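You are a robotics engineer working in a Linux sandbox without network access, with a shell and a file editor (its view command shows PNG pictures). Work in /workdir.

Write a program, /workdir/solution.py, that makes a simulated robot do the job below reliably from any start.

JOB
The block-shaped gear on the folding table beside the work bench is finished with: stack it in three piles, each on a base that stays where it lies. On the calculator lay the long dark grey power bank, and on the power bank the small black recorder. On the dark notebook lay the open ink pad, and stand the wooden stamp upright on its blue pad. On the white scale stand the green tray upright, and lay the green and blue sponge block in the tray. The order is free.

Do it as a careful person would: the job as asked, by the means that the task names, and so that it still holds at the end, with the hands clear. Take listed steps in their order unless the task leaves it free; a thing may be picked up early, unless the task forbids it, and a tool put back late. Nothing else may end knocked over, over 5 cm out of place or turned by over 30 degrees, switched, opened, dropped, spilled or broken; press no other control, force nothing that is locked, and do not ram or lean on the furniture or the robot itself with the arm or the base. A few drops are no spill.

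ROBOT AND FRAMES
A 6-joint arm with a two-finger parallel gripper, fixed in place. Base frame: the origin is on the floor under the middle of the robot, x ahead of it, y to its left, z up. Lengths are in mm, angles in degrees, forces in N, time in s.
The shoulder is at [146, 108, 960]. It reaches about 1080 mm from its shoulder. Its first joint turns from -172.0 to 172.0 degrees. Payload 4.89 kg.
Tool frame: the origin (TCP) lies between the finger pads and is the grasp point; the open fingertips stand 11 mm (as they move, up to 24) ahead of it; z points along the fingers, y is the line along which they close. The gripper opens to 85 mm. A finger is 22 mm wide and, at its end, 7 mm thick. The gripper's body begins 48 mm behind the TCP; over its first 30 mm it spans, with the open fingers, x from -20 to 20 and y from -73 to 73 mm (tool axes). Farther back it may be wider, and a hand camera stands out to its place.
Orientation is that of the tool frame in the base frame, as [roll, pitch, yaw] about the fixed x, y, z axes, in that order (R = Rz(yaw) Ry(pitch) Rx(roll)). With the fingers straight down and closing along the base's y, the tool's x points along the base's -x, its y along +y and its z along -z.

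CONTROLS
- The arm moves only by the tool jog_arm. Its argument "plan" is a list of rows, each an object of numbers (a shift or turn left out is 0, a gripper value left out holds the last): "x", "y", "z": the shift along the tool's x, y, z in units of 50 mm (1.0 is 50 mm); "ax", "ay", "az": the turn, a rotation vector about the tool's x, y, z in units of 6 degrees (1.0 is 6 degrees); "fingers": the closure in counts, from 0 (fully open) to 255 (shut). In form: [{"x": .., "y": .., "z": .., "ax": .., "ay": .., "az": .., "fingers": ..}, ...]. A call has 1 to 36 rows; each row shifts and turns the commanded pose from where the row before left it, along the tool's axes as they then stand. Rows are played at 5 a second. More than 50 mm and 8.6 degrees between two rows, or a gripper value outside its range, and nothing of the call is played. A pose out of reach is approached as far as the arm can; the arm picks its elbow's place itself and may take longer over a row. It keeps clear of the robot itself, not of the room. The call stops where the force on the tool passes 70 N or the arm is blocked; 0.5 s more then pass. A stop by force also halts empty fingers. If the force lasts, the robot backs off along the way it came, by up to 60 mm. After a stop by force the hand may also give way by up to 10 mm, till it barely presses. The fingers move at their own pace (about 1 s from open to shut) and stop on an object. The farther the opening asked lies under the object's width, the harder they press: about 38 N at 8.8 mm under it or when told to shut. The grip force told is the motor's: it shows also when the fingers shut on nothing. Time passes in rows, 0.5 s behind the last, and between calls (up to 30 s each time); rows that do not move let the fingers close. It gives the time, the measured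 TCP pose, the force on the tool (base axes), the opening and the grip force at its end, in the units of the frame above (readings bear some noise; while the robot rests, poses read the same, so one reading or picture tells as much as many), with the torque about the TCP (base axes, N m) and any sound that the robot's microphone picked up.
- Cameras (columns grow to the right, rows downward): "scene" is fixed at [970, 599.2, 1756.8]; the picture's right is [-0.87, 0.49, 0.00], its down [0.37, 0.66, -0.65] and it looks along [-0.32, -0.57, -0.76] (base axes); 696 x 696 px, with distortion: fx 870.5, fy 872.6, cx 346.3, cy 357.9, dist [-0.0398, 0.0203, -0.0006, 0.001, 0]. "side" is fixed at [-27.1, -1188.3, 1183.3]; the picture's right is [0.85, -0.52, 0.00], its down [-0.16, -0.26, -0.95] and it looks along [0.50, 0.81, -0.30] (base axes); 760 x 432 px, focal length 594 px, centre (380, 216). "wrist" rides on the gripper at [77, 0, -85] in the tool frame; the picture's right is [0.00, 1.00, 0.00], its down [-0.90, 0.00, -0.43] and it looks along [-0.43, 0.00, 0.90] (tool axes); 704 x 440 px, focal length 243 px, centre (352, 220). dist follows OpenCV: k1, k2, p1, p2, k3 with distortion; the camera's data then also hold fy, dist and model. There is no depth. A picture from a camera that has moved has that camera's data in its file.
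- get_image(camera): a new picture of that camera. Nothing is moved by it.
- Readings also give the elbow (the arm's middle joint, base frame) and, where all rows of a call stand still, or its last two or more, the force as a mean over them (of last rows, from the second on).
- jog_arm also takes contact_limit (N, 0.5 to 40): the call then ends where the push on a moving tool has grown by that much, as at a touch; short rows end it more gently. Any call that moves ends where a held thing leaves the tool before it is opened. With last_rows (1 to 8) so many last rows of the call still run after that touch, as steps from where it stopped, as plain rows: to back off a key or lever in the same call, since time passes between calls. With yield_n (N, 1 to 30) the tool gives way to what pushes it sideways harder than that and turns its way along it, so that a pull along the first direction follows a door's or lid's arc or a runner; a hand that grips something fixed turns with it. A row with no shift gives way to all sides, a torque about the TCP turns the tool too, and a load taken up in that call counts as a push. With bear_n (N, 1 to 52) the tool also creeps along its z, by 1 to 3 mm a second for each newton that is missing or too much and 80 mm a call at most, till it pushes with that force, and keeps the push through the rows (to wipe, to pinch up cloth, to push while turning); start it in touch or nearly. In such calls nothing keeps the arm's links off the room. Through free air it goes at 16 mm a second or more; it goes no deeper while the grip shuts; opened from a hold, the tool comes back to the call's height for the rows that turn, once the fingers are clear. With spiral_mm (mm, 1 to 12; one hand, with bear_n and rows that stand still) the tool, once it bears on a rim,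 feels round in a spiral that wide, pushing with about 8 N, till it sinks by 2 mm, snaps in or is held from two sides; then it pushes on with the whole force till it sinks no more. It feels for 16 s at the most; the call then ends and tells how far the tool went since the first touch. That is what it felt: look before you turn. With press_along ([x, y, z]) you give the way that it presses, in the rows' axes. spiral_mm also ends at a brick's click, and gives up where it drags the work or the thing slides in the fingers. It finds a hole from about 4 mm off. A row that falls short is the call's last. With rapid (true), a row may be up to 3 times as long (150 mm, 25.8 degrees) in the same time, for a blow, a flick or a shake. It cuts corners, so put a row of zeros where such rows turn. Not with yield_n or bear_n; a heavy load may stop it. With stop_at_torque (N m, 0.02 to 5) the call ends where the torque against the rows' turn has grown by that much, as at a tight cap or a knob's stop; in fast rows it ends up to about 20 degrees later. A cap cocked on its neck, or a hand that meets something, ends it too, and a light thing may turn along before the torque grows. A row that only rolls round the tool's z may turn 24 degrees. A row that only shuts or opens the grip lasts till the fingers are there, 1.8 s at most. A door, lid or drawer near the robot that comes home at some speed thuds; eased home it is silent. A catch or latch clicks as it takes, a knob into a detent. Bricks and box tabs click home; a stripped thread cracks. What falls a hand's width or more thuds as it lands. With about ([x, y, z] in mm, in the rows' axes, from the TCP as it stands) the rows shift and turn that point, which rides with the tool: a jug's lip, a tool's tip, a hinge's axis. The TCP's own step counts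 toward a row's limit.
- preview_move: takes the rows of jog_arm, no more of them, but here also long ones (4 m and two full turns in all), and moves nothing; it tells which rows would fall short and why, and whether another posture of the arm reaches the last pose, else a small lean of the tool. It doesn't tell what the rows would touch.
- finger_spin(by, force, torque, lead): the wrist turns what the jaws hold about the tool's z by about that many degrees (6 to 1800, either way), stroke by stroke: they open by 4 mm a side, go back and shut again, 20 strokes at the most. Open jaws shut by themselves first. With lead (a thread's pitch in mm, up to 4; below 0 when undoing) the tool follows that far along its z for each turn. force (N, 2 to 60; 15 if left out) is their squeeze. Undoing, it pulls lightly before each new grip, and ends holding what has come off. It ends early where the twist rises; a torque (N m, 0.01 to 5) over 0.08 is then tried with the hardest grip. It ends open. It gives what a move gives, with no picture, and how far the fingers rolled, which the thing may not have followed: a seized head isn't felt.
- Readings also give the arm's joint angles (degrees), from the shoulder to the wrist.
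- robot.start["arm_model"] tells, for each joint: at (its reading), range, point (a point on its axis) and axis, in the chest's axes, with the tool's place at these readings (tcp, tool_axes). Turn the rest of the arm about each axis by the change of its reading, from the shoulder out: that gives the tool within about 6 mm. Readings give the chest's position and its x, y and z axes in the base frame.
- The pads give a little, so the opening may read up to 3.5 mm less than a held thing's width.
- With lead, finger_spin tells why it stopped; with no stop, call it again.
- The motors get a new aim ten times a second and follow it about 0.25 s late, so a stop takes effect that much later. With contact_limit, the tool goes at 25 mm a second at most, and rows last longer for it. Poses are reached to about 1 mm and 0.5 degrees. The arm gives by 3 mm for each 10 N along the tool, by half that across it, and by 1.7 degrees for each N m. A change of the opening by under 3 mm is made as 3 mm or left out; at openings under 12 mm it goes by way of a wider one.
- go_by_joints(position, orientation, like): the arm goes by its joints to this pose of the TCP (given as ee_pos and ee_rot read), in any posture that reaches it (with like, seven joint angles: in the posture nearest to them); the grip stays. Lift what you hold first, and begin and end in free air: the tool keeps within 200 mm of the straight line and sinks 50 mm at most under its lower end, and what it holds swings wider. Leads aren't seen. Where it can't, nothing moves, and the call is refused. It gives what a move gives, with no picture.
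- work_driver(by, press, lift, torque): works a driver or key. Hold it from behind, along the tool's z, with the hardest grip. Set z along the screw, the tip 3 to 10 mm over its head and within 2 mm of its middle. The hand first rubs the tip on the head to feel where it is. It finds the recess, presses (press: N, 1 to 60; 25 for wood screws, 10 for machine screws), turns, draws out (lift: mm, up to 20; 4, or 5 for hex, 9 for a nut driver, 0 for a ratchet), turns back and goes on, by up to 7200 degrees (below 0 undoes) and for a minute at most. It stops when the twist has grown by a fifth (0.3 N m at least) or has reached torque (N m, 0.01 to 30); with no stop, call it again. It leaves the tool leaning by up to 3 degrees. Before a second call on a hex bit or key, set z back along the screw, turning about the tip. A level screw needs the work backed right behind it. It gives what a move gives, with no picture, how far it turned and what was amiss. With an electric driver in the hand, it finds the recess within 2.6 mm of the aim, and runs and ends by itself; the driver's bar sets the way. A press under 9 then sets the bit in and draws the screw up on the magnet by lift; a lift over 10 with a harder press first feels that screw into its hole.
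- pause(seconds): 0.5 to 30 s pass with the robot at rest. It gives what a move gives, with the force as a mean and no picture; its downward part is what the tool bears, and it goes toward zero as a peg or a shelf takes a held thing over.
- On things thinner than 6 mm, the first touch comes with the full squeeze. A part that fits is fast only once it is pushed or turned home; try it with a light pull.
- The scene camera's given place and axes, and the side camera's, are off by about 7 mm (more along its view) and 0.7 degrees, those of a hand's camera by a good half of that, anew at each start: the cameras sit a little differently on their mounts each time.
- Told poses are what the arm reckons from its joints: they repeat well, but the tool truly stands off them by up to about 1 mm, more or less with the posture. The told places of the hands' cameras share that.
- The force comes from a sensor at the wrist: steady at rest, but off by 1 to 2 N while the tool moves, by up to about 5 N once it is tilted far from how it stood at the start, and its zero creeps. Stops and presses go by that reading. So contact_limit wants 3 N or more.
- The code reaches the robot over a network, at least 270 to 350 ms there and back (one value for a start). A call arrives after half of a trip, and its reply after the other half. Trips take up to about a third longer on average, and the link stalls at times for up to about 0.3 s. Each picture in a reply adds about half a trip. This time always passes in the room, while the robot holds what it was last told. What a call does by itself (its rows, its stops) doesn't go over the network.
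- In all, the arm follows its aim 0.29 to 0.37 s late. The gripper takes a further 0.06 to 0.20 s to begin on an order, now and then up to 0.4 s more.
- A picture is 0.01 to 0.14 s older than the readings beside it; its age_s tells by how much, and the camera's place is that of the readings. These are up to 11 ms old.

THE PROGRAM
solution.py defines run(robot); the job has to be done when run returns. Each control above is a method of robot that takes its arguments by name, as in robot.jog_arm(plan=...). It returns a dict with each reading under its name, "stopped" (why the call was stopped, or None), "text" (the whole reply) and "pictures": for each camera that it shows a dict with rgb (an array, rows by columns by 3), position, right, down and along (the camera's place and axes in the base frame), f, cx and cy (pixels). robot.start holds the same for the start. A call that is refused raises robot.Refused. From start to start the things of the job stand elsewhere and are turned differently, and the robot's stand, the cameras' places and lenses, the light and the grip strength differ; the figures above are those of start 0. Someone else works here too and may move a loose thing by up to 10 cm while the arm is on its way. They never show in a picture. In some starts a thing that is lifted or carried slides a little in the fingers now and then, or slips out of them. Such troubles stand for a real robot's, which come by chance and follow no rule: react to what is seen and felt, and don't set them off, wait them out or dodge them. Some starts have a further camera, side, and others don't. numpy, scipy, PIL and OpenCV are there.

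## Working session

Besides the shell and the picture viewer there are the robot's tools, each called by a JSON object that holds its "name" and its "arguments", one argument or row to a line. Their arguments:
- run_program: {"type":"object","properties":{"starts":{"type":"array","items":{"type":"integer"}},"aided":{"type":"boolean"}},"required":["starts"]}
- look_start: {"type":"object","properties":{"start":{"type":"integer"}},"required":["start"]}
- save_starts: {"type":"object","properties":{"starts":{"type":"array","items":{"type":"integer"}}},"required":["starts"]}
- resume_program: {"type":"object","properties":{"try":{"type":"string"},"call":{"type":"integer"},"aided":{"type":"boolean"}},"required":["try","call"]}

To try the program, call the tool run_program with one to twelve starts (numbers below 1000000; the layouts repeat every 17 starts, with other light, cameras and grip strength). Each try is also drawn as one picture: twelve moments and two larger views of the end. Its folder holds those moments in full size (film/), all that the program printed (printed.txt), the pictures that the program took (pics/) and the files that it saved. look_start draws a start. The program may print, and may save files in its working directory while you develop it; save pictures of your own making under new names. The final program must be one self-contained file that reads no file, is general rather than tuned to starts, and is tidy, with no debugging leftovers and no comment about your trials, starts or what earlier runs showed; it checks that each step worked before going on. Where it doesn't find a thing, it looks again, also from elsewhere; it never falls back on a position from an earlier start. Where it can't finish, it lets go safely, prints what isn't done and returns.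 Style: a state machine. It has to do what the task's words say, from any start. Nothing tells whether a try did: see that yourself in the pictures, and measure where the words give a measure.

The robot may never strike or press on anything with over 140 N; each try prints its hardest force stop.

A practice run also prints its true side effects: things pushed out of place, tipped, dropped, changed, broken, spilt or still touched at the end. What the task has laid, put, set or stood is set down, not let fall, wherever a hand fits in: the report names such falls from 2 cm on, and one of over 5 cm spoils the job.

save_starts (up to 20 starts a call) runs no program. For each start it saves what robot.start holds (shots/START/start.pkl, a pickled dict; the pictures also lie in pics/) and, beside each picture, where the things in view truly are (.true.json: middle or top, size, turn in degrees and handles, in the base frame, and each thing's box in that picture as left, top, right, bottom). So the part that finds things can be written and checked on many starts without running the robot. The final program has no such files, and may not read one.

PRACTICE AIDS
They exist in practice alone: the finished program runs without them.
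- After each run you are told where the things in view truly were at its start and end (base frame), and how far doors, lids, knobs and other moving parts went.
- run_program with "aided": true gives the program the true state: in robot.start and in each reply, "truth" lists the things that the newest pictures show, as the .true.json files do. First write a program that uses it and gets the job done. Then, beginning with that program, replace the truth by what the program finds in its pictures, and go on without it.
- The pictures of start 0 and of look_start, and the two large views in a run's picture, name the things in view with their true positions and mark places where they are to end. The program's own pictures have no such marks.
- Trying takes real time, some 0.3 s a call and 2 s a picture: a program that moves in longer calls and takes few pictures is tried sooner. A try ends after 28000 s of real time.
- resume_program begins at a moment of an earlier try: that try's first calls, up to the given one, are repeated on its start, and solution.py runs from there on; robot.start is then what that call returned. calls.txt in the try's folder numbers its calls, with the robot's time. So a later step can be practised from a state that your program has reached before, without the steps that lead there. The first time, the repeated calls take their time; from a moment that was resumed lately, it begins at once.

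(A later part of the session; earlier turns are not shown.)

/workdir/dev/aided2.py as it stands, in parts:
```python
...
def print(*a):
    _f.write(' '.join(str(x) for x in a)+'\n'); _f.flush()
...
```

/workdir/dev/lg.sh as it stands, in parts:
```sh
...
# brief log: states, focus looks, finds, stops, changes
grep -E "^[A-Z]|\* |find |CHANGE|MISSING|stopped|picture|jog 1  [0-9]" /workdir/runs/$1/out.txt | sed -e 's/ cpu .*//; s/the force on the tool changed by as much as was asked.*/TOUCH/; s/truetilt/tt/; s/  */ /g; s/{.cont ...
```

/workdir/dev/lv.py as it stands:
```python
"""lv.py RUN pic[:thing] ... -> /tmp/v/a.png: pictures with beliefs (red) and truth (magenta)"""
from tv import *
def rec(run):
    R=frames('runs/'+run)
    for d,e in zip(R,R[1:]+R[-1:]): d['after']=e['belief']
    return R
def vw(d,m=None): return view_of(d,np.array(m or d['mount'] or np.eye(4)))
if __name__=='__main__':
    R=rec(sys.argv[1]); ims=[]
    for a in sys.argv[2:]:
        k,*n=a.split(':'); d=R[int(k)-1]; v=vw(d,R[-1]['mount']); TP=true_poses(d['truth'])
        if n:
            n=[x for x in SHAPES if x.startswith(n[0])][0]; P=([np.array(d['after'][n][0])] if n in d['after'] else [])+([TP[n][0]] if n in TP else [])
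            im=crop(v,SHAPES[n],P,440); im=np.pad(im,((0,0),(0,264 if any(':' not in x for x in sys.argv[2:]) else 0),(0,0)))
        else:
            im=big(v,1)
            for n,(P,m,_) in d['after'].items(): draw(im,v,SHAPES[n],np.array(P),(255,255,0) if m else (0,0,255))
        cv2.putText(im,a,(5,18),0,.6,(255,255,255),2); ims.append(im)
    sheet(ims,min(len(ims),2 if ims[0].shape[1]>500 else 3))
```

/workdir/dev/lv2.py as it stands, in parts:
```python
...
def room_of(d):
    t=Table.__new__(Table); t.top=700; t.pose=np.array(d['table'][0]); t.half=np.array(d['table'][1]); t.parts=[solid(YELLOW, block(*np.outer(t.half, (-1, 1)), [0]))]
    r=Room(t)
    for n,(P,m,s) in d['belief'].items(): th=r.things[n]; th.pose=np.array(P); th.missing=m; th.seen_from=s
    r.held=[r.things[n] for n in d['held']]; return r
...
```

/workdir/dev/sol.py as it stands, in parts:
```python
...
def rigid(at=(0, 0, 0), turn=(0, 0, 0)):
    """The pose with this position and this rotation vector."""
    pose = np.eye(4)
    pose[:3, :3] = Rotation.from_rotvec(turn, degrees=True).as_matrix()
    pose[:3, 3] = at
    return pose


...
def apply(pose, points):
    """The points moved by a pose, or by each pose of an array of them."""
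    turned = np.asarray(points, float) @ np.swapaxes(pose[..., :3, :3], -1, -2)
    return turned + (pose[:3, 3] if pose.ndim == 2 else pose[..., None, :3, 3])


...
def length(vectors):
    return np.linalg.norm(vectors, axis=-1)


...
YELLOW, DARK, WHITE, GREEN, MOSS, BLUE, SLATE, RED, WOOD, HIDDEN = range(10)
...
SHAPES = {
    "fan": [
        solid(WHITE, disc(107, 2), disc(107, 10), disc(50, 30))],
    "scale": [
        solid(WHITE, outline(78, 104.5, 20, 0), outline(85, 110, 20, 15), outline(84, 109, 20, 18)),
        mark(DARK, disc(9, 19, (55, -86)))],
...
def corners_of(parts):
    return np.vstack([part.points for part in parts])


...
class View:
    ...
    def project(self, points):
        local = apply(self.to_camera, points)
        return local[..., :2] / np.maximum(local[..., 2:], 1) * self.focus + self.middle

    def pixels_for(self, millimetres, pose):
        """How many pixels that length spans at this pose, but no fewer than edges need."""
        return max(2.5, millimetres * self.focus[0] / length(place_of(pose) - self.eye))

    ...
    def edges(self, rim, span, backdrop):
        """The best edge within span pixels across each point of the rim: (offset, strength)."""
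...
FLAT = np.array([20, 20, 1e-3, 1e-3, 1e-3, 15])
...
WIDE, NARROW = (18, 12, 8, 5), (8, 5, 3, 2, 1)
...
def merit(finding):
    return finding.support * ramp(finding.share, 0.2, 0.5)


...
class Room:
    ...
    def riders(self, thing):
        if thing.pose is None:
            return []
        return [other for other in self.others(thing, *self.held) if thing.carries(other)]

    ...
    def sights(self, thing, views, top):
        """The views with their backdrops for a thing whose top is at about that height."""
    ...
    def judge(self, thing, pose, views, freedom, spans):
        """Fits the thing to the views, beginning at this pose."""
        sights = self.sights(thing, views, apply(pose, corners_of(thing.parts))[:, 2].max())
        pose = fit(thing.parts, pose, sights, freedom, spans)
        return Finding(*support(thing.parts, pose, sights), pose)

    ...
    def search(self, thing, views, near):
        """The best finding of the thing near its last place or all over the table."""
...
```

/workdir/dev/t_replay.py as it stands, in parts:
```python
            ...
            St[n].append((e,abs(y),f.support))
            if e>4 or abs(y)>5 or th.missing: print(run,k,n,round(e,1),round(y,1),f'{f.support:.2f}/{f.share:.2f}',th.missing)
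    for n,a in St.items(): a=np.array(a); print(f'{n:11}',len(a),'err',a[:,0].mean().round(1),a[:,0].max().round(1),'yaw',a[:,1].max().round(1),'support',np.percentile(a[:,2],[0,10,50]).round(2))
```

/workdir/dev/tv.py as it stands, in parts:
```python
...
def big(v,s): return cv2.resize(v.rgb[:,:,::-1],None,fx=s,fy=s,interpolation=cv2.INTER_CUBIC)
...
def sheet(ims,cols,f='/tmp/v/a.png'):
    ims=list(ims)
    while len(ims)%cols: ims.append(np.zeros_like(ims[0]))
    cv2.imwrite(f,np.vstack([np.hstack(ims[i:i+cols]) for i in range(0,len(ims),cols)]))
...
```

```bash
cd /workdir; awk '/DROP stamp 0.9/{p=1} p' runs/012_start30/out.txt | head -78 | sed -e 's/the force on the tool changed by as much as was asked.*/TOUCH/; s/  */ /g; s/\.0\([],]\)/\1/g; s/ cpu.*//; s/{.contact_limit.: \([0-9]\)}/c\1/' | grep -vE "^ (scale|notebook|ink pad|power bank|recorder|tray|sponge|calculator|fan) " | cut -c1-140
```

```text
 DROP stamp 0.9
 #120 jog 8 [925.2, 168.7, 807.7] [-180, -59.5, -29.6] F [1, -1.4, -3.3] w 34.6 0.1 t 266.2 
RELEASE stamp ink pad
 #121 jog 1 99 [925.2, 168.8, 807.8] [-179.8, -59.5, -29.8] F [1.2, -1.3, -3.2] w 52.5 0.1 t 267.9 
 #122 jog 3 [925.3, 168.7, 828.2] [-179.7, -59.5, -29.8] F [1.6, -1, -3.8] w 52.5 0.0 t 269.5 
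LOCATE stamp ink pad
 #123 jog 13 [905.7, 201.5, 904.9] [-164.7, -0.2, -105] F [0.6, -0.9, -0.3] w 52.5 0.0 t 273.2 
 #124 jog 1 0 [905.7, 201.5, 905] [-164.7, -0.2, -104.9] F [0.7, -0.9, -0.3] w 85.1 0.1 t 275.0 
 CHANGE rubber stamp [840, 192, 789] -> [843, 220, 732] 88
 #125 picture 35
 find stamp True 1 0.58 at [872, 202, 730] tilt 88 err [-0.2, -1.1, -0.5] yaw -0.2 truetilt 88
 #126 jog 22 [853.8, 189.5, 911.8] [179.9, -0.2, 104.8] F [0.4, -1.3, 0.6] w 85.1 0.1 t 282.0 
 #127 picture 36
 * stamp 0.65/1.00 0.65/1.00 at [872, 205, 730] tilt 88 err [-0.5, 1.8, -0.5] yaw 0.2 truetilt 88 from 269
 find stamp True 2 0.59 at [872, 204, 726] tilt 89 err [-0.4, 0.7, -5.6] yaw 0.2 truetilt 88
APPROACH stamp ink pad
 taking stamp None
 taking stamp None
LOCATE stamp None
 #128 jog 1 [855.8, 183.9, 911.9] [179.9, -0.2, 104.9] F [-0.4, 0.4, 1.1] w 85.1 0.1 t 285.1 
 #129 picture 37
 find stamp True 1 0.66 at [872, 205, 730] tilt 88 err [-0.4, 1.7, -0.5] yaw 0.2 truetilt 88
 #130 jog 14 [824.5, 209.2, 912.3] [-179.7, 14.7, -164.9] F [0.9, -1.1, -0.1] w 85.1 0.0 t 290.1 
 #131 picture 38
 * stamp 0.66/1.00 0.66/1.00 at [871, 203, 730] tilt 88 err [-0.9, 0.3, -0.5] yaw -0.2 truetilt 88 from 270
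 find stamp True 2 0.67 at [872, 204, 730] tilt 88 err [-0.7, 1.1, -0.5] yaw -0.2 truetilt 88
APPROACH stamp ink pad
 taking stamp ([0, 13.1, 62.5], [818.1, 235.2, 745.5, 149.8, -14.1, -24.3], 52)
 #132 jog 20 [817.9, 235.2, 810.6] [-179.9, -27.9, -30.2] F [1.1, -1, -0.7] w 85.1 0.0 t 296.7 
 #133 jog 3 c8 [817.8, 235.7, 783.6] [179.7, -28.1, -30.1] F [1.4, -1.1, -1.8] w 85.1 0.1 t 298.8 
 CHANGE rubber stamp [843, 220, 732] -> [771, 197, 732] 88
 #134 picture 39
 * stamp 0.03/1.00 0.58/0.71 at [783, 165, 730] tilt 88 err [0.5, -0.2, -0.6] yaw 0.7 truetilt 88 from 175
 taking stamp ([0, 13.1, 62.5], [762, 223.3, 745.3, 109.7, -26.7, -9.5], 52)
 #135 jog 2 [817.7, 235.3, 808.8] [179.6, -28.1, -30.1] F [1.5, -0.4, -2] w 85.1 0.1 t 302.3 
 #136 jog 6 [762.4, 223.5, 808.1] [-179.4, -28.3, -70.3] F [0.4, 0, -1.1] w 85.1 0.0 t 304.5 
 #137 jog 3 c8 [762, 223.2, 783.9] [-180, -28.2, -70.4] F [0, 0.5, -1] w 85.1 0.0 t 306.6 
 #138 picture 40
 * stamp 0.61/1.00 0.61/1.00 at [782, 165, 730] tilt 88 err [-0.1, -0.4, -0.6] yaw 0.6 truetilt 88 from 162
 taking stamp ([0, 13.1, 62.5], [761.5, 223.1, 745.3, 109.6, -26.7, -9.5], 52)
 #139 jog 1 99 [761.9, 223.2, 783.9] [-180, -28.2, -70.4] F [0.2, 0.7, -1] w 52.5 0.1 t 309.5 
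 #140 jog 1 [760.9, 223.4, 783.7] [179.8, -28.6, -70.3] F [0.7, 0.9, -0.9] w 52.5 0.1 t 310.8 
REACH stamp ink pad
 #141 jog 11 c6 [761.8, 222.7, 744.9] [-180, -28.2, -70.4] F [0.5, 0.6, -1] w 52.5 0.0 t 314.0 
 #142 picture 41
 * stamp 0.51/1.00 0.51/1.00 at [783, 165, 730] tilt 88 err [0.3, -0.2, -0.6] yaw 0.6 truetilt 88 from 123
GRIP stamp ink pad
 #143 jog 1 201 [761.8, 222.8, 745.1] [-180, -28.1, -70.4] F [0.7, 0.4, -0.6] w 27.5 26.6 t 317.9 
CARRY stamp ink pad
 #144 jog 3 [761.6, 222.4, 773.3] [179.9, -28.1, -70.4] F [1.2, 0.5, -2] w 27.5 27.0 t 319.8 
 #145 jog 12 [860.6, 183, 813] [-143.3, 21.2, -130.1] F [1.3, -1.9, -2.9] w 27.5 26.8 t 323.2 
 #146 picture 42
 held stamp at [859, 142, 764] tilt 47 err [0.2, -1.1, -1.7] yaw -0.2 truetilt 46
 #147 jog 8 [925.7, 162.9, 808.3] [179.8, 60, -179.9] F [0.9, -2.7, -2.4] w 27.5 26.5 t 326.6 
 #148 picture 43
 held stamp at [939, 163, 746] tilt 0 err [0.8, -1, -2.2] yaw 0.3 truetilt 1
SET_DOWN stamp ink pad
 #149 jog 29 c4 [926, 162.9, 788.5] [180, 60.1, -179.7] F [1.7, -2.9, -1.7] w 27.5 26.8 t 331.1 stopped in row 15: TOUCH
RELEASE stamp ink pad
 #150 jog 1 99 [925.9, 162.9, 788.5] [180, 60.1, -179.7] F [1.6, -3, -2.3] w 52.5 0.1 t 332.8 
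 #151 jog 4 [925.8, 163, 827.4] [180, 60.1, -179.7] F [1.6, -1.8, -2.7] w 52.5 0.1 t 334.7 
LOCATE stamp ink pad
```

```bash
cd /workdir/dev; cat > t_false.py <<'E'
"""merits of near searches in pictures that don't hold the thing there"""
from t_replay import *
import random
from multiprocessing import Pool
os.chdir('/workdir')
def one(c):
    run,k,n=c; R=rec(run); d=R[k]
    if d['held'] or 'tray' not in d['belief']: return None
    r=room_of({**d,'belief':d['after']}); th=r.things[n]; v=vw(d); ray=v.camera[:3,2]*0.97-v.camera[:3,1]*0.23; spot=v.eye+ray*(700-v.eye[2])/ray[2]
    if not 200<length(spot-v.eye)<340 or r.riders(th) or any(t.missing for t in r.things.values()): return None
    P=th.pose.copy()
    if length(P[:2,3]-spot[:2])<230: return None
    th.pose=rigid(spot); f=r.search(th,[v],True)
    if length(f.pose[:2,3]-P[:2,3])<60: return None
    return merit(f),run,k+1
if __name__=='__main__':
    runs=[r for r in sorted(os.listdir('runs')) if r>='007' and os.path.exists(f'runs/{r}/log.jsonl')]; rg=random.Random(0)
    with Pool(2) as p:
        for n in sys.argv[1:]:
            n=[x for x in SHAPES if x.startswith(n)][0]
            res=sorted(x for x in p.map(one,[(rg.choice(runs),rg.randrange(4,36),n) for _ in range(170)]) if x)
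            print(n,len(res),np.percentile([x[0] for x in res],[50,90]).round(2),[(round(float(a),2),b,c) for a,b,c in res[-3:]],flush=True)
E
time python t_false.py stamp sponge rec power ink tray; cd ..; python dev/lv2.py 012_start30 29:stamp 30:stamp
```

```text
stamp 49 [0.14 0.23] [(0.24, '009_start12', 5), (0.29, '009_start16', 5), (0.32, '012_start32', 9)]
sponge 28 [0.14 0.28] [(0.29, '009_start13', 27), (0.3, '010_start21', 14), (0.37, '010_start19', 27)]
recorder 20 [0.25 0.35] [(0.33, '010_start20', 21), (0.48, '009_start9', 27), (0.52, '012_start32', 25)]Traceback (most recent call last):
  File "/workdir/dev/t_false.py", line 22, in <module>
    print(n,len(res),np.percentile([x[0] for x in res],[50,90]).round(2),[(round(float(a),2),b,c) for a,b,c in res[-3:]],flush=True)
                     ~~~~~~~~~~~~~^^^^^^^^^^^^^^^^^^^^^^^^^^^^^
    return _quantile_unchecked(
        a, q, axis, out, overwrite_input, method, keepdims, weights)
    return _ureduce(a,
                    func=_quantile_ureduce_func,
    ...<5 lines>...
                    overwrite_input=overwrite_input,
                    method=method)
    r = func(a, **kwargs)
    result = _quantile(arr,
                       quantiles=q,
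    ...<2 lines>...
                       out=out,
                       weights=wgt)
    slices_having_nans = np.isnan(arr[-1, ...])
                                  ~~~^^^^^^^^^
IndexError: index -1 is out of bounds for axis 0 with size 0

real	1m11.454s
user	2m14.782s
sys	0m2.048s
```

```bash
cd /workdir/dev; cat > t_stamp.py <<'E'
from t_replay import *
os.chdir('/workdir'); ims=[]
for a in sys.argv[1:]:
    run,k=a.split(':'); k=int(k); R=rec(run); d=R[k-1]; v=vw(d,R[-1]['mount']); r=room_of({**d,'belief':d['after']}); th=r.things['stamp']
    f=r.judge(th,th.pose,[v],FLAT,NARROW); P=f.pose; S=r.sights(th,[v],apply(P,corners_of(th.parts))[:,2].max())[0]
    c=v.project(apply(P,[(0,0,30)]))[0]; w,h=110,80; o=c-(np.array([w,h])-1)/2; c=tuple(map(float,c))
    a_=cv2.resize(cv2.getRectSubPix(big(v,1),(w,h),c),None,fx=3,fy=3,interpolation=cv2.INTER_CUBIC); b=cv2.resize(cv2.getRectSubPix(cv2.cvtColor((v.colours[WOOD]*255).astype(np.uint8),cv2.COLOR_GRAY2BGR),(w,h),c),None,fx=3,fy=3)
    rim,sh=v.rim(th.parts,P,S.backdrop); sp=v.pixels_for(1.5,P); off,s=v.edges(rim,1.5*sp,S.backdrop)
    for p,oo,ss in zip(rim.pixels,off,s):
        q=ss*np.exp(-.5*(oo/sp)**2); cv2.circle(b,tuple(np.int32((p-o)*3+1).tolist()),3,(0,int(min(255,q*400)),int(max(0,255-q*400))),-1)
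    cv2.putText(a_,f'{f.support:.2f}',(5,18),0,.6,(0,0,0),2); ims.append(np.vstack([a_,b]))
sheet(ims,4)
E
python t_stamp.py 012_start30:29 012_start30:30 012_start30:31 012_start30:26 010_start18:29 010_start27:27 009_start16:28 010_start21:28
```

```text
(no output)
```

View /tmp/v/a.png

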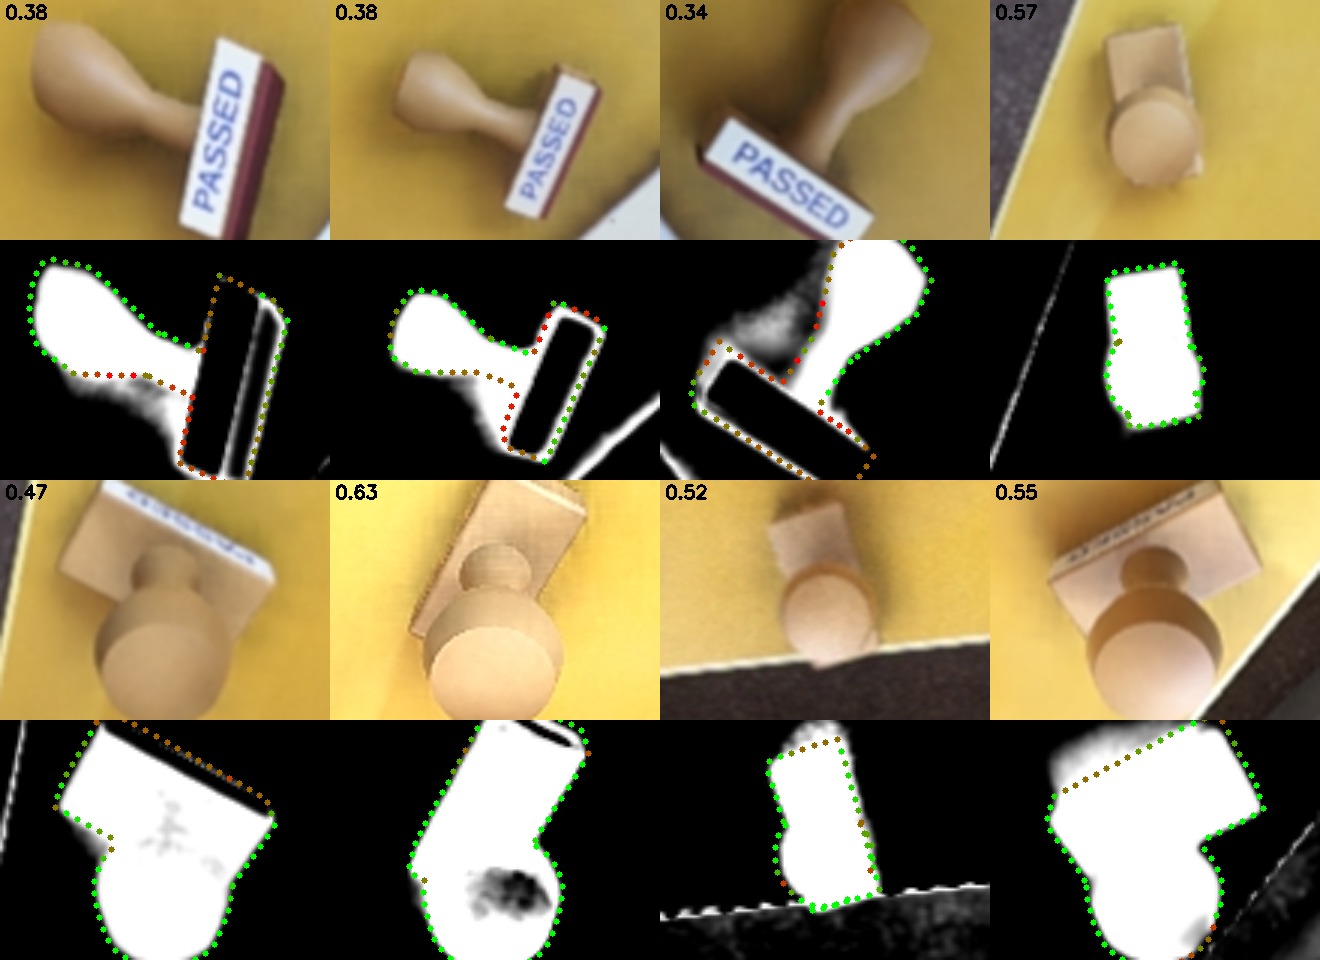

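```bash
cd /workdir; ls; ls dev runs | head -100; wc -l dev/p*.py
```

```text
dev
pics
runs
shots
solution.py
start0
dev:
aided1.py
aided2.py
base.py
best_mounts.pkl
build.sh
cals.py
col.py
drop.py
ds.py
ed.py
ev.sh
ev2.sh
fing.py
fing2.py
hooks.py
lg.sh
lv.py
lv2.py
m.py
p1_geometry.py
p2_shapes.py
p3_vision.py
p4_world.py
p5_arm.py
p6_plan.py
p7_machine.py
rect.py
selfcal.py
sol.py
t_cls.py
t_dims.py
t_false.py
t_fit.py
t_over.py
t_plan.py
t_replay.py
t_route.py
t_routes.py
t_score.py
t_search.py
t_stamp.py
t_stats.py
t_survey.py
t_table.py
t_worst.py
tv.py

runs:
002_start0
003_start0
004_start0
005_start1
005_start2
005_start3
005_start4
005_start5
005_start6
006_start0
007_start10
007_start15
007_start2
007_start3
008_start11
008_start14
008_start4
008_start5
008_start7
008_start8
009_start1
009_start12
009_start13
009_start16
009_start28
009_start6
009_start9
010_start17
010_start18
010_start19
010_start20
010_start21
010_start22
010_start23
010_start24
010_start25
010_start26
010_start27
010_start29
011_start17
011_start18
011_start26
012_start30
012_start31
012_start32
012_start33
  114 dev/p1_geometry.py
  200 dev/p2_shapes.py
  274 dev/p3_vision.py
  249 dev/p4_world.py
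  104 dev/p5_arm.py
  229 dev/p6_plan.py
  276 dev/p7_machine.py
 1446 total
```

```bash
cd /workdir; cat dev/p1_geometry.py dev/p2_shapes.py
```

```text
"""Stacks six things on three bases: the calculator, the notebook and the scale.

The hand camera is calibrated on the fingers, and the things are found by fitting their
shapes to its pictures. Grips and routes are planned on a height map of what was found.
Lengths are in mm, angles in degrees, forces in N. A pose is a 4 x 4 matrix, and a thing's
origin is the middle of its underside.
"""
from collections import Counter, namedtuple
from enum import Enum, auto
from functools import lru_cache
from itertools import product

import cv2
import numpy as np
from scipy.interpolate import interp1d
from scipy.ndimage import maximum_filter1d
from scipy.optimize import linprog
from scipy.sparse import coo_matrix
from scipy.sparse.csgraph import dijkstra
from scipy.spatial import ConvexHull, KDTree
from scipy.spatial.transform import Rotation, Slerp


# ---------------------------------------------------------------- geometry

UP = np.array([0.0, 0.0, 1.0])


def rigid(at=(0, 0, 0), turn=(0, 0, 0)):
    """The pose with this position and this rotation vector."""
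    pose = np.eye(4)
    pose[:3, :3] = Rotation.from_rotvec(turn, degrees=True).as_matrix()
    pose[:3, 3] = at
    return pose


def inverse(pose):
    return np.linalg.inv(pose)


def apply(pose, points):
    """The points moved by a pose, or by each pose of an array of them."""
    turned = np.asarray(points, float) @ np.swapaxes(pose[..., :3, :3], -1, -2)
    return turned + (pose[:3, 3] if pose.ndim == 2 else pose[..., None, :3, 3])


def shifted(pose, by):
    return rigid(by) @ pose


def turned(pose, turn, about):
    return rigid(about, turn) @ shifted(pose, -about)


def place_of(pose):
    return pose[..., :3, 3]


def turn_of(pose):
    return Rotation.from_matrix(pose[:3, :3]).as_rotvec(degrees=True)


def tilt_of(pose):
    return np.degrees(np.arccos(np.clip(pose[2, 2], -1, 1)))


def wrap(angle):
    return (angle + 180) % 360 - 180


def length(vectors):
    return np.linalg.norm(vectors, axis=-1)


def unit(vectors):
    return vectors / (length(vectors)[..., None] + 1e-9)


def ramp(value, zero, one):
    return np.clip((value - zero) / (one - zero), 0, 1)


def grid(low, high, cell):
    """Points of a level grid that covers a box, as an array of rows by columns by 2."""
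    x, y = (np.arange(np.floor(a / cell), np.ceil(b / cell) + 1) * cell for a, b in zip(low, high))
    return np.stack(np.meshgrid(x, y), -1)


def outline(half_x, half_y, radius, z, at=(0, 0), slope=0.0):
    """Points round a rectangle with rounded corners, at height z."""
    steps = 7 if radius > 8 else 4
    angle = np.radians(np.arange(4)[:, None] * 90 + np.linspace(0, 90, steps))
    corner = np.array([[1, 1], [-1, 1], [-1, -1], [1, -1]]) * [half_x - radius, half_y - radius]
    arcs = corner[:, None] + radius * np.stack([np.cos(angle), np.sin(angle)], -1)
    flat = arcs.reshape(-1, 2) + at
    return np.c_[flat, z + slope * flat[:, 1]]


def disc(radius, z, at=(0, 0)):
    angle = np.linspace(0, 2 * np.pi, 16 + int(radius / 3), endpoint=False)
    return np.c_[at[0] + radius * np.cos(angle), at[1] + radius * np.sin(angle), 0 * angle + z]


def block(x, y, z):
    return np.array(list(product(x, y, z)), float)


def inside(polygon, points):
    """Which points lie within this convex, counter-clockwise polygon."""
    sides = np.roll(polygon, -1, 0) - polygon
    away = points[..., None, :] - polygon
    return (sides[:, 0] * away[..., 1] - sides[:, 1] * away[..., 0] >= 0).all(-1)


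# ---------------------------------------------------------------- shapes

YELLOW, DARK, WHITE, GREEN, MOSS, BLUE, SLATE, RED, WOOD, HIDDEN = range(10)
SOLID, MARK, HOLLOW = range(3)
CELL = 2.0

Part = namedtuple("Part", "kind colour points")


def solid(colour, *outlines):
    """A convex body spanned by these outlines."""
    return Part(SOLID, colour, np.vstack(outlines))


def mark(colour, points):
    """A flat patch of another colour on a thing's top."""
    return Part(MARK, colour, points)


def hollow(colour, *outlines):
    """A recess in a thing's top."""
    return Part(HOLLOW, colour, np.vstack(outlines))


WEDGE = 0.054

SHAPES = {
    "fan": [
        solid(WHITE, disc(107, 2), disc(107, 10), disc(50, 30))],
    "scale": [
        solid(WHITE, outline(78, 104.5, 20, 0), outline(85, 110, 20, 15), outline(84, 109, 20, 18)),
        mark(DARK, disc(9, 19, (55, -86)))],
    "calculator": [
        solid(WHITE, outline(50, 72.5, 8, 0), outline(50, 72.5, 8, 14, slope=WEDGE),
              outline(48, 71, 7, 15.7, slope=WEDGE)),
        mark(RED, outline(8.5, 6, 1, 18.5, (-34, 12.5), WEDGE)),
        mark(BLUE, outline(8.5, 6, 1, 18.5, (9.5, -54.5), WEDGE)),
        mark(DARK, outline(16.7, 3.6, 1, 15.7, (22, 62), WEDGE))],
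    "tray": [
        solid(GREEN, outline(62, 47, 14, 0), outline(73, 58, 19, 33.5), outline(73, 58, 19, 35)),
        mark(GREEN, outline(73, 58, 19, 35)),
        hollow(MOSS, outline(61, 46, 12, 4), outline(66.5, 51.5, 14, 35))],
    "ink pad": [
        solid(DARK, outline(54, 35, 3, 0, (0, 36.5)), outline(54, 35, 3, 8.5, (0, 36.5))),
        solid(DARK, outline(54, 36, 3, 0, (0, -36)), outline(54, 36, 3, 16, (0, -36))),
        hollow(DARK, outline(51, 33, 2, 4, (0, 35)), outline(51, 33, 2, 9, (0, 35))),
        hollow(DARK, outline(51, 33, 2, 14, (0, -36)), outline(51, 33, 2, 17, (0, -36))),
        mark(BLUE, outline(49.5, 31, 1, 13.5, (0, -36)))],
    "notebook": [
        solid(DARK, outline(74.5, 105, 4, 0, (2.5, 0)), outline(74.5, 105, 4, 12, (2.5, 0)))],
    "power bank": [
        solid(DARK, outline(35.5, 79, 4, 0), outline(38.5, 82, 7, 4.5), outline(38.5, 82, 7, 23),
              outline(34, 77.5, 4, 28)),
        mark(WHITE, outline(5.8, 6.8, 1, 28, (8.3, 59)))],
    "recorder": [
        solid(DARK, outline(27.5, 42.5, 3, 0), outline(29.5, 44.5, 4.5, 3),
              outline(29.5, 44.5, 4.5, 26), outline(27, 41, 3, 30)),
        mark(WHITE, outline(9.2, 17.2, 1, 30, (16, -24)))],
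    "sponge": [
        solid(SLATE, outline(32, 47, 7, 0), outline(32, 47, 7, 24.5)),
        solid(MOSS, outline(32, 47, 7, 24.5), outline(32, 47, 7, 31))],
    "stamp": [
        solid(WOOD, outline(25.7, 12.4, 1, 0), outline(25.7, 12.4, 1, 16)),
        solid(WOOD, disc(6.3, 16), disc(6.3, 34)),
        solid(WOOD, disc(6.3, 34), disc(14.3, 55), disc(12, 65), disc(4, 68))],
}

BUTTONS = {"scale": (55, -86, 19), "power bank": (25, 59, 28)}

OTHER_RESTS = {"stamp": [(90, 0, 0), (0, 90, 0)], "recorder": [(0, 90, 0)]}


def corners_of(parts):
    return np.vstack([part.points for part in parts])


def cloud(parts, spacing):
    """Points throughout the shape, about that far apart."""
    share = np.linspace(0, 1, 7)[:, None, None, None]
    points = np.vstack([(share * part.points[:, None] + (1 - share) * part.points).reshape(-1, 3)
                        for part in parts])
    return points[np.unique(np.rint(points / spacing), return_index=True, axis=0)[1]]


def relief(parts, pose):
    """Grid points that the shape covers, with its lowest and highest z: (xy, low, high)."""
    corners = apply(pose, corners_of(parts))[:, :2]
    flat = grid(corners.min(0), corners.max(0), CELL).reshape(-1, 2)
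    low, high = np.full(len(flat), np.inf), np.full(len(flat), -np.inf)
    for part in parts:
        if part.kind == MARK:
            continue
        planes = ConvexHull(apply(pose, part.points)).equations
        rise = np.where(abs(planes[:, 2]) < 1e-6, 1e-6, planes[:, 2])
        z = -(flat @ planes[:, :2].T + planes[:, 3]) / rise
        enters, leaves = z[:, rise < 0].max(1), z[:, rise > 0].min(1)
        hit = enters < leaves
        if part.kind == SOLID:
            low[hit], high[hit] = np.minimum(low, enters)[hit], np.maximum(high, leaves)[hit]
        elif tilt_of(pose) < 45:
            high[hit] = np.minimum(high, enters)[hit]
    covered = low < high
    return flat[covered], low[covered], high[covered]


class Terrain:
    """A height map of the table and of the things on it."""

    EXTENT = 1400

    def __init__(self, heights):
        self.heights = heights

    @classmethod
    def of(cls, things, table_top):
        terrain = cls(np.full((int(2 * cls.EXTENT / CELL),) * 2, table_top, np.float32))
        for thing in things:
            flat, _, high = relief(thing.parts, thing.pose)
            np.maximum.at(terrain.heights, terrain.cells(flat), high)
        return terrain

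    def cells(self, points):
        index = np.rint((points[..., :2] + self.EXTENT) / CELL).astype(int)
        index = np.clip(index, 0, len(self.heights) - 1)
        return index[..., 0], index[..., 1]

    def under(self, points):
        return self.heights[self.cells(points)]

    def gap(self, points):
        """How far the lowest-lying of these points is above the terrain."""
        return (points[..., 2] - self.under(points)).min(-1)

    def widened(self, margin):
        size = 2 * int(margin / CELL) + 1
        brush = cv2.getStructuringElement(cv2.MORPH_ELLIPSE, (size, size))
        return Terrain(cv2.dilate(self.heights, brush))

    def settle(self, parts, pose):
        """The pose in which the shape comes to rest when it is let down from this one."""
        flat, low, high = relief(parts, pose)
        middle = np.average(np.c_[flat, low], 0, weights=high - low)
        away = flat - middle[:2]
        lack = self.under(middle[:2] + 0.9 * away) - low
        some = slice(None, None, 1 + len(flat) // 700)
        plane = linprog([1, 0, 0], -np.c_[np.ones(len(flat)), away][some], -lack[some],
                        bounds=[(None, None), (-1, 1), (-1, 1)]).x
        turn = np.degrees(np.arctan([plane[2], -plane[1], 0]))
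        return shifted(turned(pose, turn, middle), plane[0] * UP)


# ---------------------------------------------------------------- the hand

FULL_OPENING = 85.1


def tip_reach(opening):
    """How far the fingertips stand ahead of the TCP at this opening."""
    return np.sqrt(57.15 ** 2 - (opening / 2 - 5.3) ** 2) - 32.4


def pad_shapes(opening):
    """The two finger pads in the tool frame."""
    plate = outline(11, 18.75, 3.5, 0, (0, tip_reach(opening) - 18.75))[:, [0, 2, 1]]
    return [solid(DARK, *(plate + (0, side * (opening / 2 + y), 0) for y in (0, 7)))
            for side in (-1, 1)]


def linkage_shapes(opening):
    """The palm and the links behind the pads."""
    inner, tip = opening / 2, tip_reach(opening)
    parts = [solid(DARK, block((-15, 15), (-15, 15), [-50]), block((-15, 15), (-30, 30), [-75]))]
    for side in (-1, 1):
        def slab(half_x, y, z):
            return block((-half_x, half_x), side * np.array(y), z)
        parts += [solid(DARK, slab(8, [inner + 7], [tip - 8]),
                        slab(8, [inner + 7, inner + 13], [tip - 16, tip - 45])),
                  solid(DARK, slab(20, [inner + 7, inner + 17], [tip - 42, tip - 50]),
                        slab(20, [5, 20], [-80])),
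                  solid(DARK, slab(14, [inner + 10, inner + 34], [tip - 46]),
                        slab(14, [25, 70], [-90]))]
    return parts


HOUSINGS = [solid(DARK, block((40, 100), (-25, 25), (-110, -70))),
            solid(DARK, block((-57, -35), (-25, 25), (-118, -80))),
            solid(DARK, block((-40, 40), (-40, 40), (-190, -95)))]

HAND_HULL = corners_of(HOUSINGS + linkage_shapes(FULL_OPENING))


@lru_cache
def hand_points(opening, spacing):
    """Points all over the hand in the tool frame, densest at the fingers' ends."""
    pads, links = pad_shapes(opening), linkage_shapes(opening)
    fingers = cloud(pads + links, spacing / 4)
    return np.vstack([fingers[fingers[:, 2] > tip_reach(opening) - 20],
                      cloud(pads + links + HOUSINGS, spacing)])
```

```bash
cd /workdir; cat dev/p3_vision.py
```

```text
# ---------------------------------------------------------------- pictures

Rim = namedtuple("Rim", "points pixels normals colours alike")


def classify(rgb):
    """How well each pixel fits each colour, from 0 to 1, in the order of the colours."""
    smooth = cv2.GaussianBlur(rgb.astype(np.float32) / 255, (0, 0), 0.8)
    hsv = cv2.cvtColor(smooth, cv2.COLOR_RGB2HSV)
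    hue, sat, val = cv2.split(hsv)
    hue = np.where(hue > 320, hue - 360, hue)

    def band(a, b, c, d):
        return np.minimum(ramp(hue, a, b), ramp(hue, d, c))

    yellow = band(30, 36, 58, 68) * ramp(sat, 0.28, 0.42) * ramp(val, 0.2, 0.35)
    green = band(70, 95, 175, 195) * ramp(sat, 0.12, 0.25) * ramp(val, 0.08, 0.16)
    blue = band(195, 208, 235, 250) * ramp(sat, 0.3, 0.45) * ramp(val, 0.2, 0.35)
    slate = band(180, 200, 245, 270) * ramp(sat, 0.08, 0.22) * ramp(val, 0.12, 0.25)
    red = band(-30, -15, 8, 18) * ramp(sat, 0.2, 0.35) * ramp(val, 0.35, 0.5)
    white = ramp(sat, 0.38, 0.26) * ramp(val, 0.5, 0.75) * (1 - green)
    dark = ramp(sat * val, 0.28, 0.16) * ramp(val, 0.9, 0.6) * (1 - green) * (1 - blue)
    table = yellow * ramp(sat, 0.4, 0.5) > 0.5
    table_hue, table_sat, table_val = np.median(hsv[table], 0) if table.any() else (44, 0.6, 0.8)
    wood = (ramp(table_hue - hue - 7 * sat / table_sat, -1, 3) * ramp(hue, -10, 10)
            * ramp(sat, 0.05, 0.14) * ramp(val, 0.2, 0.35))
    bright = val / table_val
    colours = (yellow * (1 - wood), dark, white, green * ramp(bright, 0.1, 0.6),
               green * ramp(bright, 0.9, 0.65), blue, slate, red, wood)
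    return np.array(colours, np.float32)


def sample(image, pixels):
    """The image's values at these pixels, an array of rows by columns by 2."""
    return cv2.remap(image, pixels.astype(np.float32), None, cv2.INTER_LINEAR)


def label_at(labels, pixels):
    index = np.rint(np.clip(pixels, 0, np.array(labels.shape[::-1]) - 1)).astype(int)
    return labels[index[..., 1], index[..., 0]]


def explained(backdrop, pixels, normals):
    """Which of these pixels lie on an edge that the backdrop has by itself."""
    before, at, after = (label_at(backdrop, pixels + by * normals) for by in (-2.5, 0, 2.5))
    return (before != at) | (at != after)


class View:
    """A picture with its camera's pose and the colours of its pixels."""

    def __init__(self, picture, mount=np.eye(4), tool=None, opening=FULL_OPENING):
        told = rigid(picture["position"])
        axes = np.stack([picture[name] for name in ("right", "down", "along")], 1)
        told[:3, :3] = Rotation.from_matrix(axes).as_matrix()
        self.camera = told @ mount
        self.to_camera, self.eye = inverse(self.camera), place_of(self.camera)
        self.focus = np.array([picture["f"], picture.get("fy", picture["f"])])
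        self.middle = np.array([picture["cx"], picture["cy"]]) - 0.5
        rgb = np.asarray(picture["rgb"])
        self.colours = classify(rgb)
        lab = cv2.cvtColor(rgb.astype(np.float32) / 255, cv2.COLOR_RGB2Lab)
        self.lab = cv2.GaussianBlur(lab, (0, 0), 0.7)
        self.blank = np.full(rgb.shape[:2], HIDDEN, np.uint8)
        self.blank[2:-2, 2:-2] = DARK
        if tool is not None:
            self.paint(self.blank, pad_shapes(opening) + linkage_shapes(opening), tool, HIDDEN)

    def project(self, points):
        local = apply(self.to_camera, points)
        return local[..., :2] / np.maximum(local[..., 2:], 1) * self.focus + self.middle

    def pixels_for(self, millimetres, pose):
        """How many pixels that length spans at this pose, but no fewer than edges need."""
        return max(2.5, millimetres * self.focus[0] / length(place_of(pose) - self.eye))

    def in_front(self, points):
        """Corners of what remains of a convex body once all behind the lens is cut off."""
        depth = apply(self.to_camera, points)[:, 2:] - 10
        ahead = depth[:, 0] > 0
        share = depth[ahead, None] / (depth[ahead, None] - depth[~ahead])
        cuts = points[ahead, None] * (1 - share) + points[~ahead] * share
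        return np.vstack([points[ahead], cuts.reshape(-1, 3)])

    def paint(self, labels, parts, pose, colour=None):
        """Draws the parts into a picture of labels; what is hidden gets a small margin."""
        for part in parts:
            points = self.in_front(apply(pose, part.points))
            if len(points):
                polygon = cv2.convexHull(np.rint(self.project(points)).astype(np.int32))
                cv2.fillConvexPoly(labels, polygon, part.colour if colour is None else colour)
                if colour == HIDDEN:
                    cv2.polylines(labels, [polygon], True, HIDDEN, 5)

    def contour(self, corners):
        """A convex body's outline: its polygon, and points and normals all along it."""
        pixels = self.project(corners)
        hull = cv2.convexHull(pixels.astype(np.float32), returnPoints=False)[:, 0]
        following = np.roll(hull, -1)
        sides = pixels[following] - pixels[hull]
        spans = length(sides) + 1e-6
        ends = np.cumsum(spans)
        along = np.linspace(0, ends[-1], int(np.clip(ends[-1] / 4, 8, 160)), False)
        side = np.searchsorted(ends, along, "right")
        share = ((ends[side] - along) / spans[side])[:, None]
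        points = corners[hull[side]] * share + corners[following[side]] * (1 - share)
        return pixels[hull], points, unit(sides[side][:, ::-1] * [1, -1])

    def rim(self, parts, pose, backdrop):
        """The points of the shape's outline that should show, and their share of all."""
        facing = unit(self.eye - place_of(pose)) @ pose[:3, 2] > 0.3
        parts = [part for part in parts if part.kind == SOLID or part.kind == MARK and facing]
        contours = [self.contour(apply(pose, part.points)) for part in parts]
        body_colours = [part.colour for part in parts if part.kind == SOLID]
        pieces = []
        for part, (own, points, normals) in zip(parts, contours):
            pixels, free = self.project(points), np.ones(len(points), bool)
            for other, (polygon, _, _) in zip(parts, contours):
                if polygon is not own and part.kind == other.kind == SOLID:
                    free &= ~inside(polygon, pixels + 1.5 * normals)
            colours = np.zeros((len(points), len(self.colours)), bool)
            colours[:, body_colours if part.kind == SOLID else part.colour] = True
            alike = np.isin(label_at(backdrop, pixels + 2 * normals), body_colours)
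            alike &= part.kind == SOLID
            pieces.append([column[free] for column in (points, pixels, normals, colours, alike)])
        whole = Rim(*map(np.concatenate, zip(*pieces)))
        shown = label_at(backdrop, whole.pixels) != HIDDEN
        return Rim(*(column[shown] for column in whole)), shown.mean()

    def edges(self, rim, span, backdrop):
        """The best edge within span pixels across each point of the rim: (offset, strength)."""
        steps = np.arange(-round(span) - 3, round(span) + 3.5, 0.5)
        lines = rim.pixels[:, None] + steps[:, None] * rim.normals[:, None]
        lab = sample(self.lab, lines)
        fits = np.zeros(lines.shape[:2], np.float32)
        for colour in np.flatnonzero(rim.colours.any(0)):
            fits = np.maximum(fits, sample(self.colours[colour], lines) * rim.colours[:, [colour]])
        contrast = length(lab[:, 7:-3] - lab[:, 3:-7])
        peak = np.zeros(contrast.shape, bool)
        middle = contrast[:, 1:-1]
        peak[:, 1:-1] = (middle >= contrast[:, :-2]) & (middle > contrast[:, 2:])
        inner, outer = fits[:, :-10], abs(fits[:, 10:] - rim.alike[:, None])
        strength = peak * contrast / (contrast + 6) * (0.3 + 0.7 * inner) * (1 - 0.6 * outer)
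        strength *= 1 - 0.7 * explained(backdrop, lines[:, 5:-5], rim.normals[:, None])
        offsets = steps[5:-5]
        best = np.argmax(strength * np.exp(-0.5 * (offsets / span) ** 2), 1)
        best, rows = np.clip(best, 1, len(offsets) - 2), np.arange(len(best))
        before, at, after = (contrast[rows, best + k] for k in (-1, 0, 1))
        between = np.clip((after - before) / (2 * (2 * at - before - after) + 1e-6), -1, 1)
        return offsets[best] + between / 2, strength[rows, best]


# ---------------------------------------------------------------- fitting shapes

# A sight is a view with its backdrop: the colours expected behind the thing that is sought.
Sight = namedtuple("Sight", "view backdrop")

# How far a fit may shift along and turn about each axis of the base frame.
FLAT = np.array([20, 20, 1e-3, 1e-3, 1e-3, 15])
LOOSE = np.array([20, 20, 10, 10, 10, 15])
UNTURNED = np.array([5, 5, 5, 1e-3, 1e-3, 1e-3])

WIDE, NARROW = (18, 12, 8, 5), (8, 5, 3, 2, 1)


def fit(parts, pose, sights, freedom, spans):
    """Moves the pose till the shape's outline lies on edges, sought in narrowing spans."""
    moved = np.zeros(6)
    for span in spans:
        slopes, offsets, strengths = [np.zeros((0, 6))], [[]], [[]]
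        for view, backdrop in sights:
            rim, _ = view.rim(parts, pose, backdrop)
            if len(rim.points):
                shifts = view.project(rim.points[:, None] + np.eye(3)) - rim.pixels[:, None]
                across = (shifts * rim.normals[:, None]).sum(2)
                turning = np.radians(np.cross(rim.points - place_of(pose), across))
                offset, strength = view.edges(rim, view.pixels_for(span, pose), backdrop)
                slopes.append(np.c_[across, turning])
                offsets.append(offset)
                strengths.append(strength)
        slopes, offsets, strengths = map(np.concatenate, (slopes, offsets, strengths))
        step, scale = np.zeros(6), sights[0].view.pixels_for(span, pose)
        for _ in range(4):
            weighted = slopes.T * strengths / (1 + ((offsets - slopes @ step) / scale) ** 2)
            step = np.linalg.solve(weighted @ slopes + np.diag(freedom ** -2.0),
                                   weighted @ offsets - moved * freedom ** -2.0)
            scale = max(scale / 2, 0.7)
        pose = shifted(turned(pose, step[3:], place_of(pose)), step[:3])
        moved += step
    return pose


def support(parts, pose, sights):
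    """How well edges bear the pose out, from 0 to 1, and the best share of it in sight."""
    found, sought, best_share = 0.0, 3.0, 0.0
    for view, backdrop in sights:
        rim, share = view.rim(parts, pose, backdrop)
        if len(rim.points):
            span = view.pixels_for(1.5, pose)
            offsets, strength = view.edges(rim, 1.5 * span, backdrop)
            faint = rim.alike | explained(backdrop, rim.pixels, rim.normals)
            weights = np.where(faint, 0.25, 1)
            found += weights @ (strength * np.exp(-0.5 * (offsets / span) ** 2))
            sought += weights.sum()
            best_share = max(best_share, share)
    return found / sought, best_share


def measure_mount(pictures, tool):
    """The hand camera's shift on its mount, from where it sees the open finger pads."""
    brightest = np.max([picture["rgb"] for picture in pictures], 0)
    view = View({**pictures[0], "rgb": brightest})
    view.colours[DARK] = ramp(view.lab[..., 0], 60, 35)
    seen_at = tool
    for spans in ((10, 7, 5, 3), (2, 1, 1)):
        backdrop = np.full_like(view.blank, YELLOW)
        view.paint(backdrop, linkage_shapes(FULL_OPENING), seen_at, HIDDEN)
        seen_at = fit(pad_shapes(FULL_OPENING), seen_at, [Sight(view, backdrop)], UNTURNED, spans)
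    return view.to_camera @ tool @ inverse(seen_at) @ view.camera


def overhead(sights, flat, z, colour):
    """A colour's map on a level grid: positive where it is seen and not accounted for."""
    points = np.dstack([flat, np.full(flat.shape[:2], z)])
    total, weights = 0.0, 1e-4
    for view, backdrop in sights:
        pixels = view.project(points)
        behind = label_at(backdrop, pixels)
        weight = (behind != HIDDEN) * unit(view.eye - points)[..., 2] ** 6
        value = sample(view.colours[colour], pixels) - 0.4
        total += weight * np.where(behind == colour, np.minimum(value, 0), value)
        weights += weight
    return (total / weights).astype(np.float32)


def stencils(parts, pose, cell):
    """Weights for each colour of the shape as seen from above, with a negative ring round it."""
    half = int(length(apply(pose, corners_of(parts))[:, :2]).max() / cell) + 5
    labels = np.full((2 * half + 1,) * 2, HIDDEN, np.uint8)
    drawn = [part for part in parts if part.kind == SOLID or part.kind == MARK and pose[2, 2] > 0.9]
    for part in sorted(drawn, key=lambda part: (part.kind, apply(pose, part.points)[:, 2].max())):
        polygon = np.rint(apply(pose, part.points)[:, :2] / cell * 0.95 + half).astype(np.int32)
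        cv2.fillConvexPoly(labels, cv2.convexHull(polygon), part.colour)
    body = (labels != HIDDEN).astype(np.uint8)
    ring = cv2.dilate(body, np.ones((7, 7))) - cv2.dilate(body, np.ones((3, 3)))
    areas = Counter(labels[labels != HIDDEN].tolist())
    weights = {colour: (labels == colour) / np.sqrt(area * body.sum())
               for colour, area in areas.items()}
    weights[max(areas, key=areas.get)] -= 0.7 * ring / ring.sum()
    return weights


def likely_poses(parts, rest, sights, flat, level, allowed):
    """Poses at which the colours match the shape best, lying that way up at that level."""
    cell = flat[0, 1, 0] - flat[0, 0, 0]
    corners = apply(rest, corners_of(parts))
    rest = shifted(rest, -(corners.min(0) + corners.max(0)) / 2)
    height = np.ptp(corners[:, 2])
    maps = {part.colour: overhead(sights, flat, level + min(height, 30), part.colour)
            for part in parts}
    lyings = [rigid(turn=yaw * UP) @ rest for yaw in range(0, 360, 12)]
    match = np.array([sum(cv2.filter2D(maps[colour], -1, weights, borderType=cv2.BORDER_CONSTANT)
                          for colour, weights in stencils(parts, lying, cell).items())
                      for lying in lyings])
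    match[:, ~allowed] = -1
    poses = []
    for _ in range(4):
        turn, row, column = np.unravel_index(match.argmax(), match.shape)
        poses.append(shifted(lyings[turn], (*flat[row, column], level + height / 2)))
        for near in np.arange(turn - 2, turn + 3) % len(lyings):
            match[near, length(flat - flat[row, column]) < 25] = -1
    return poses
```

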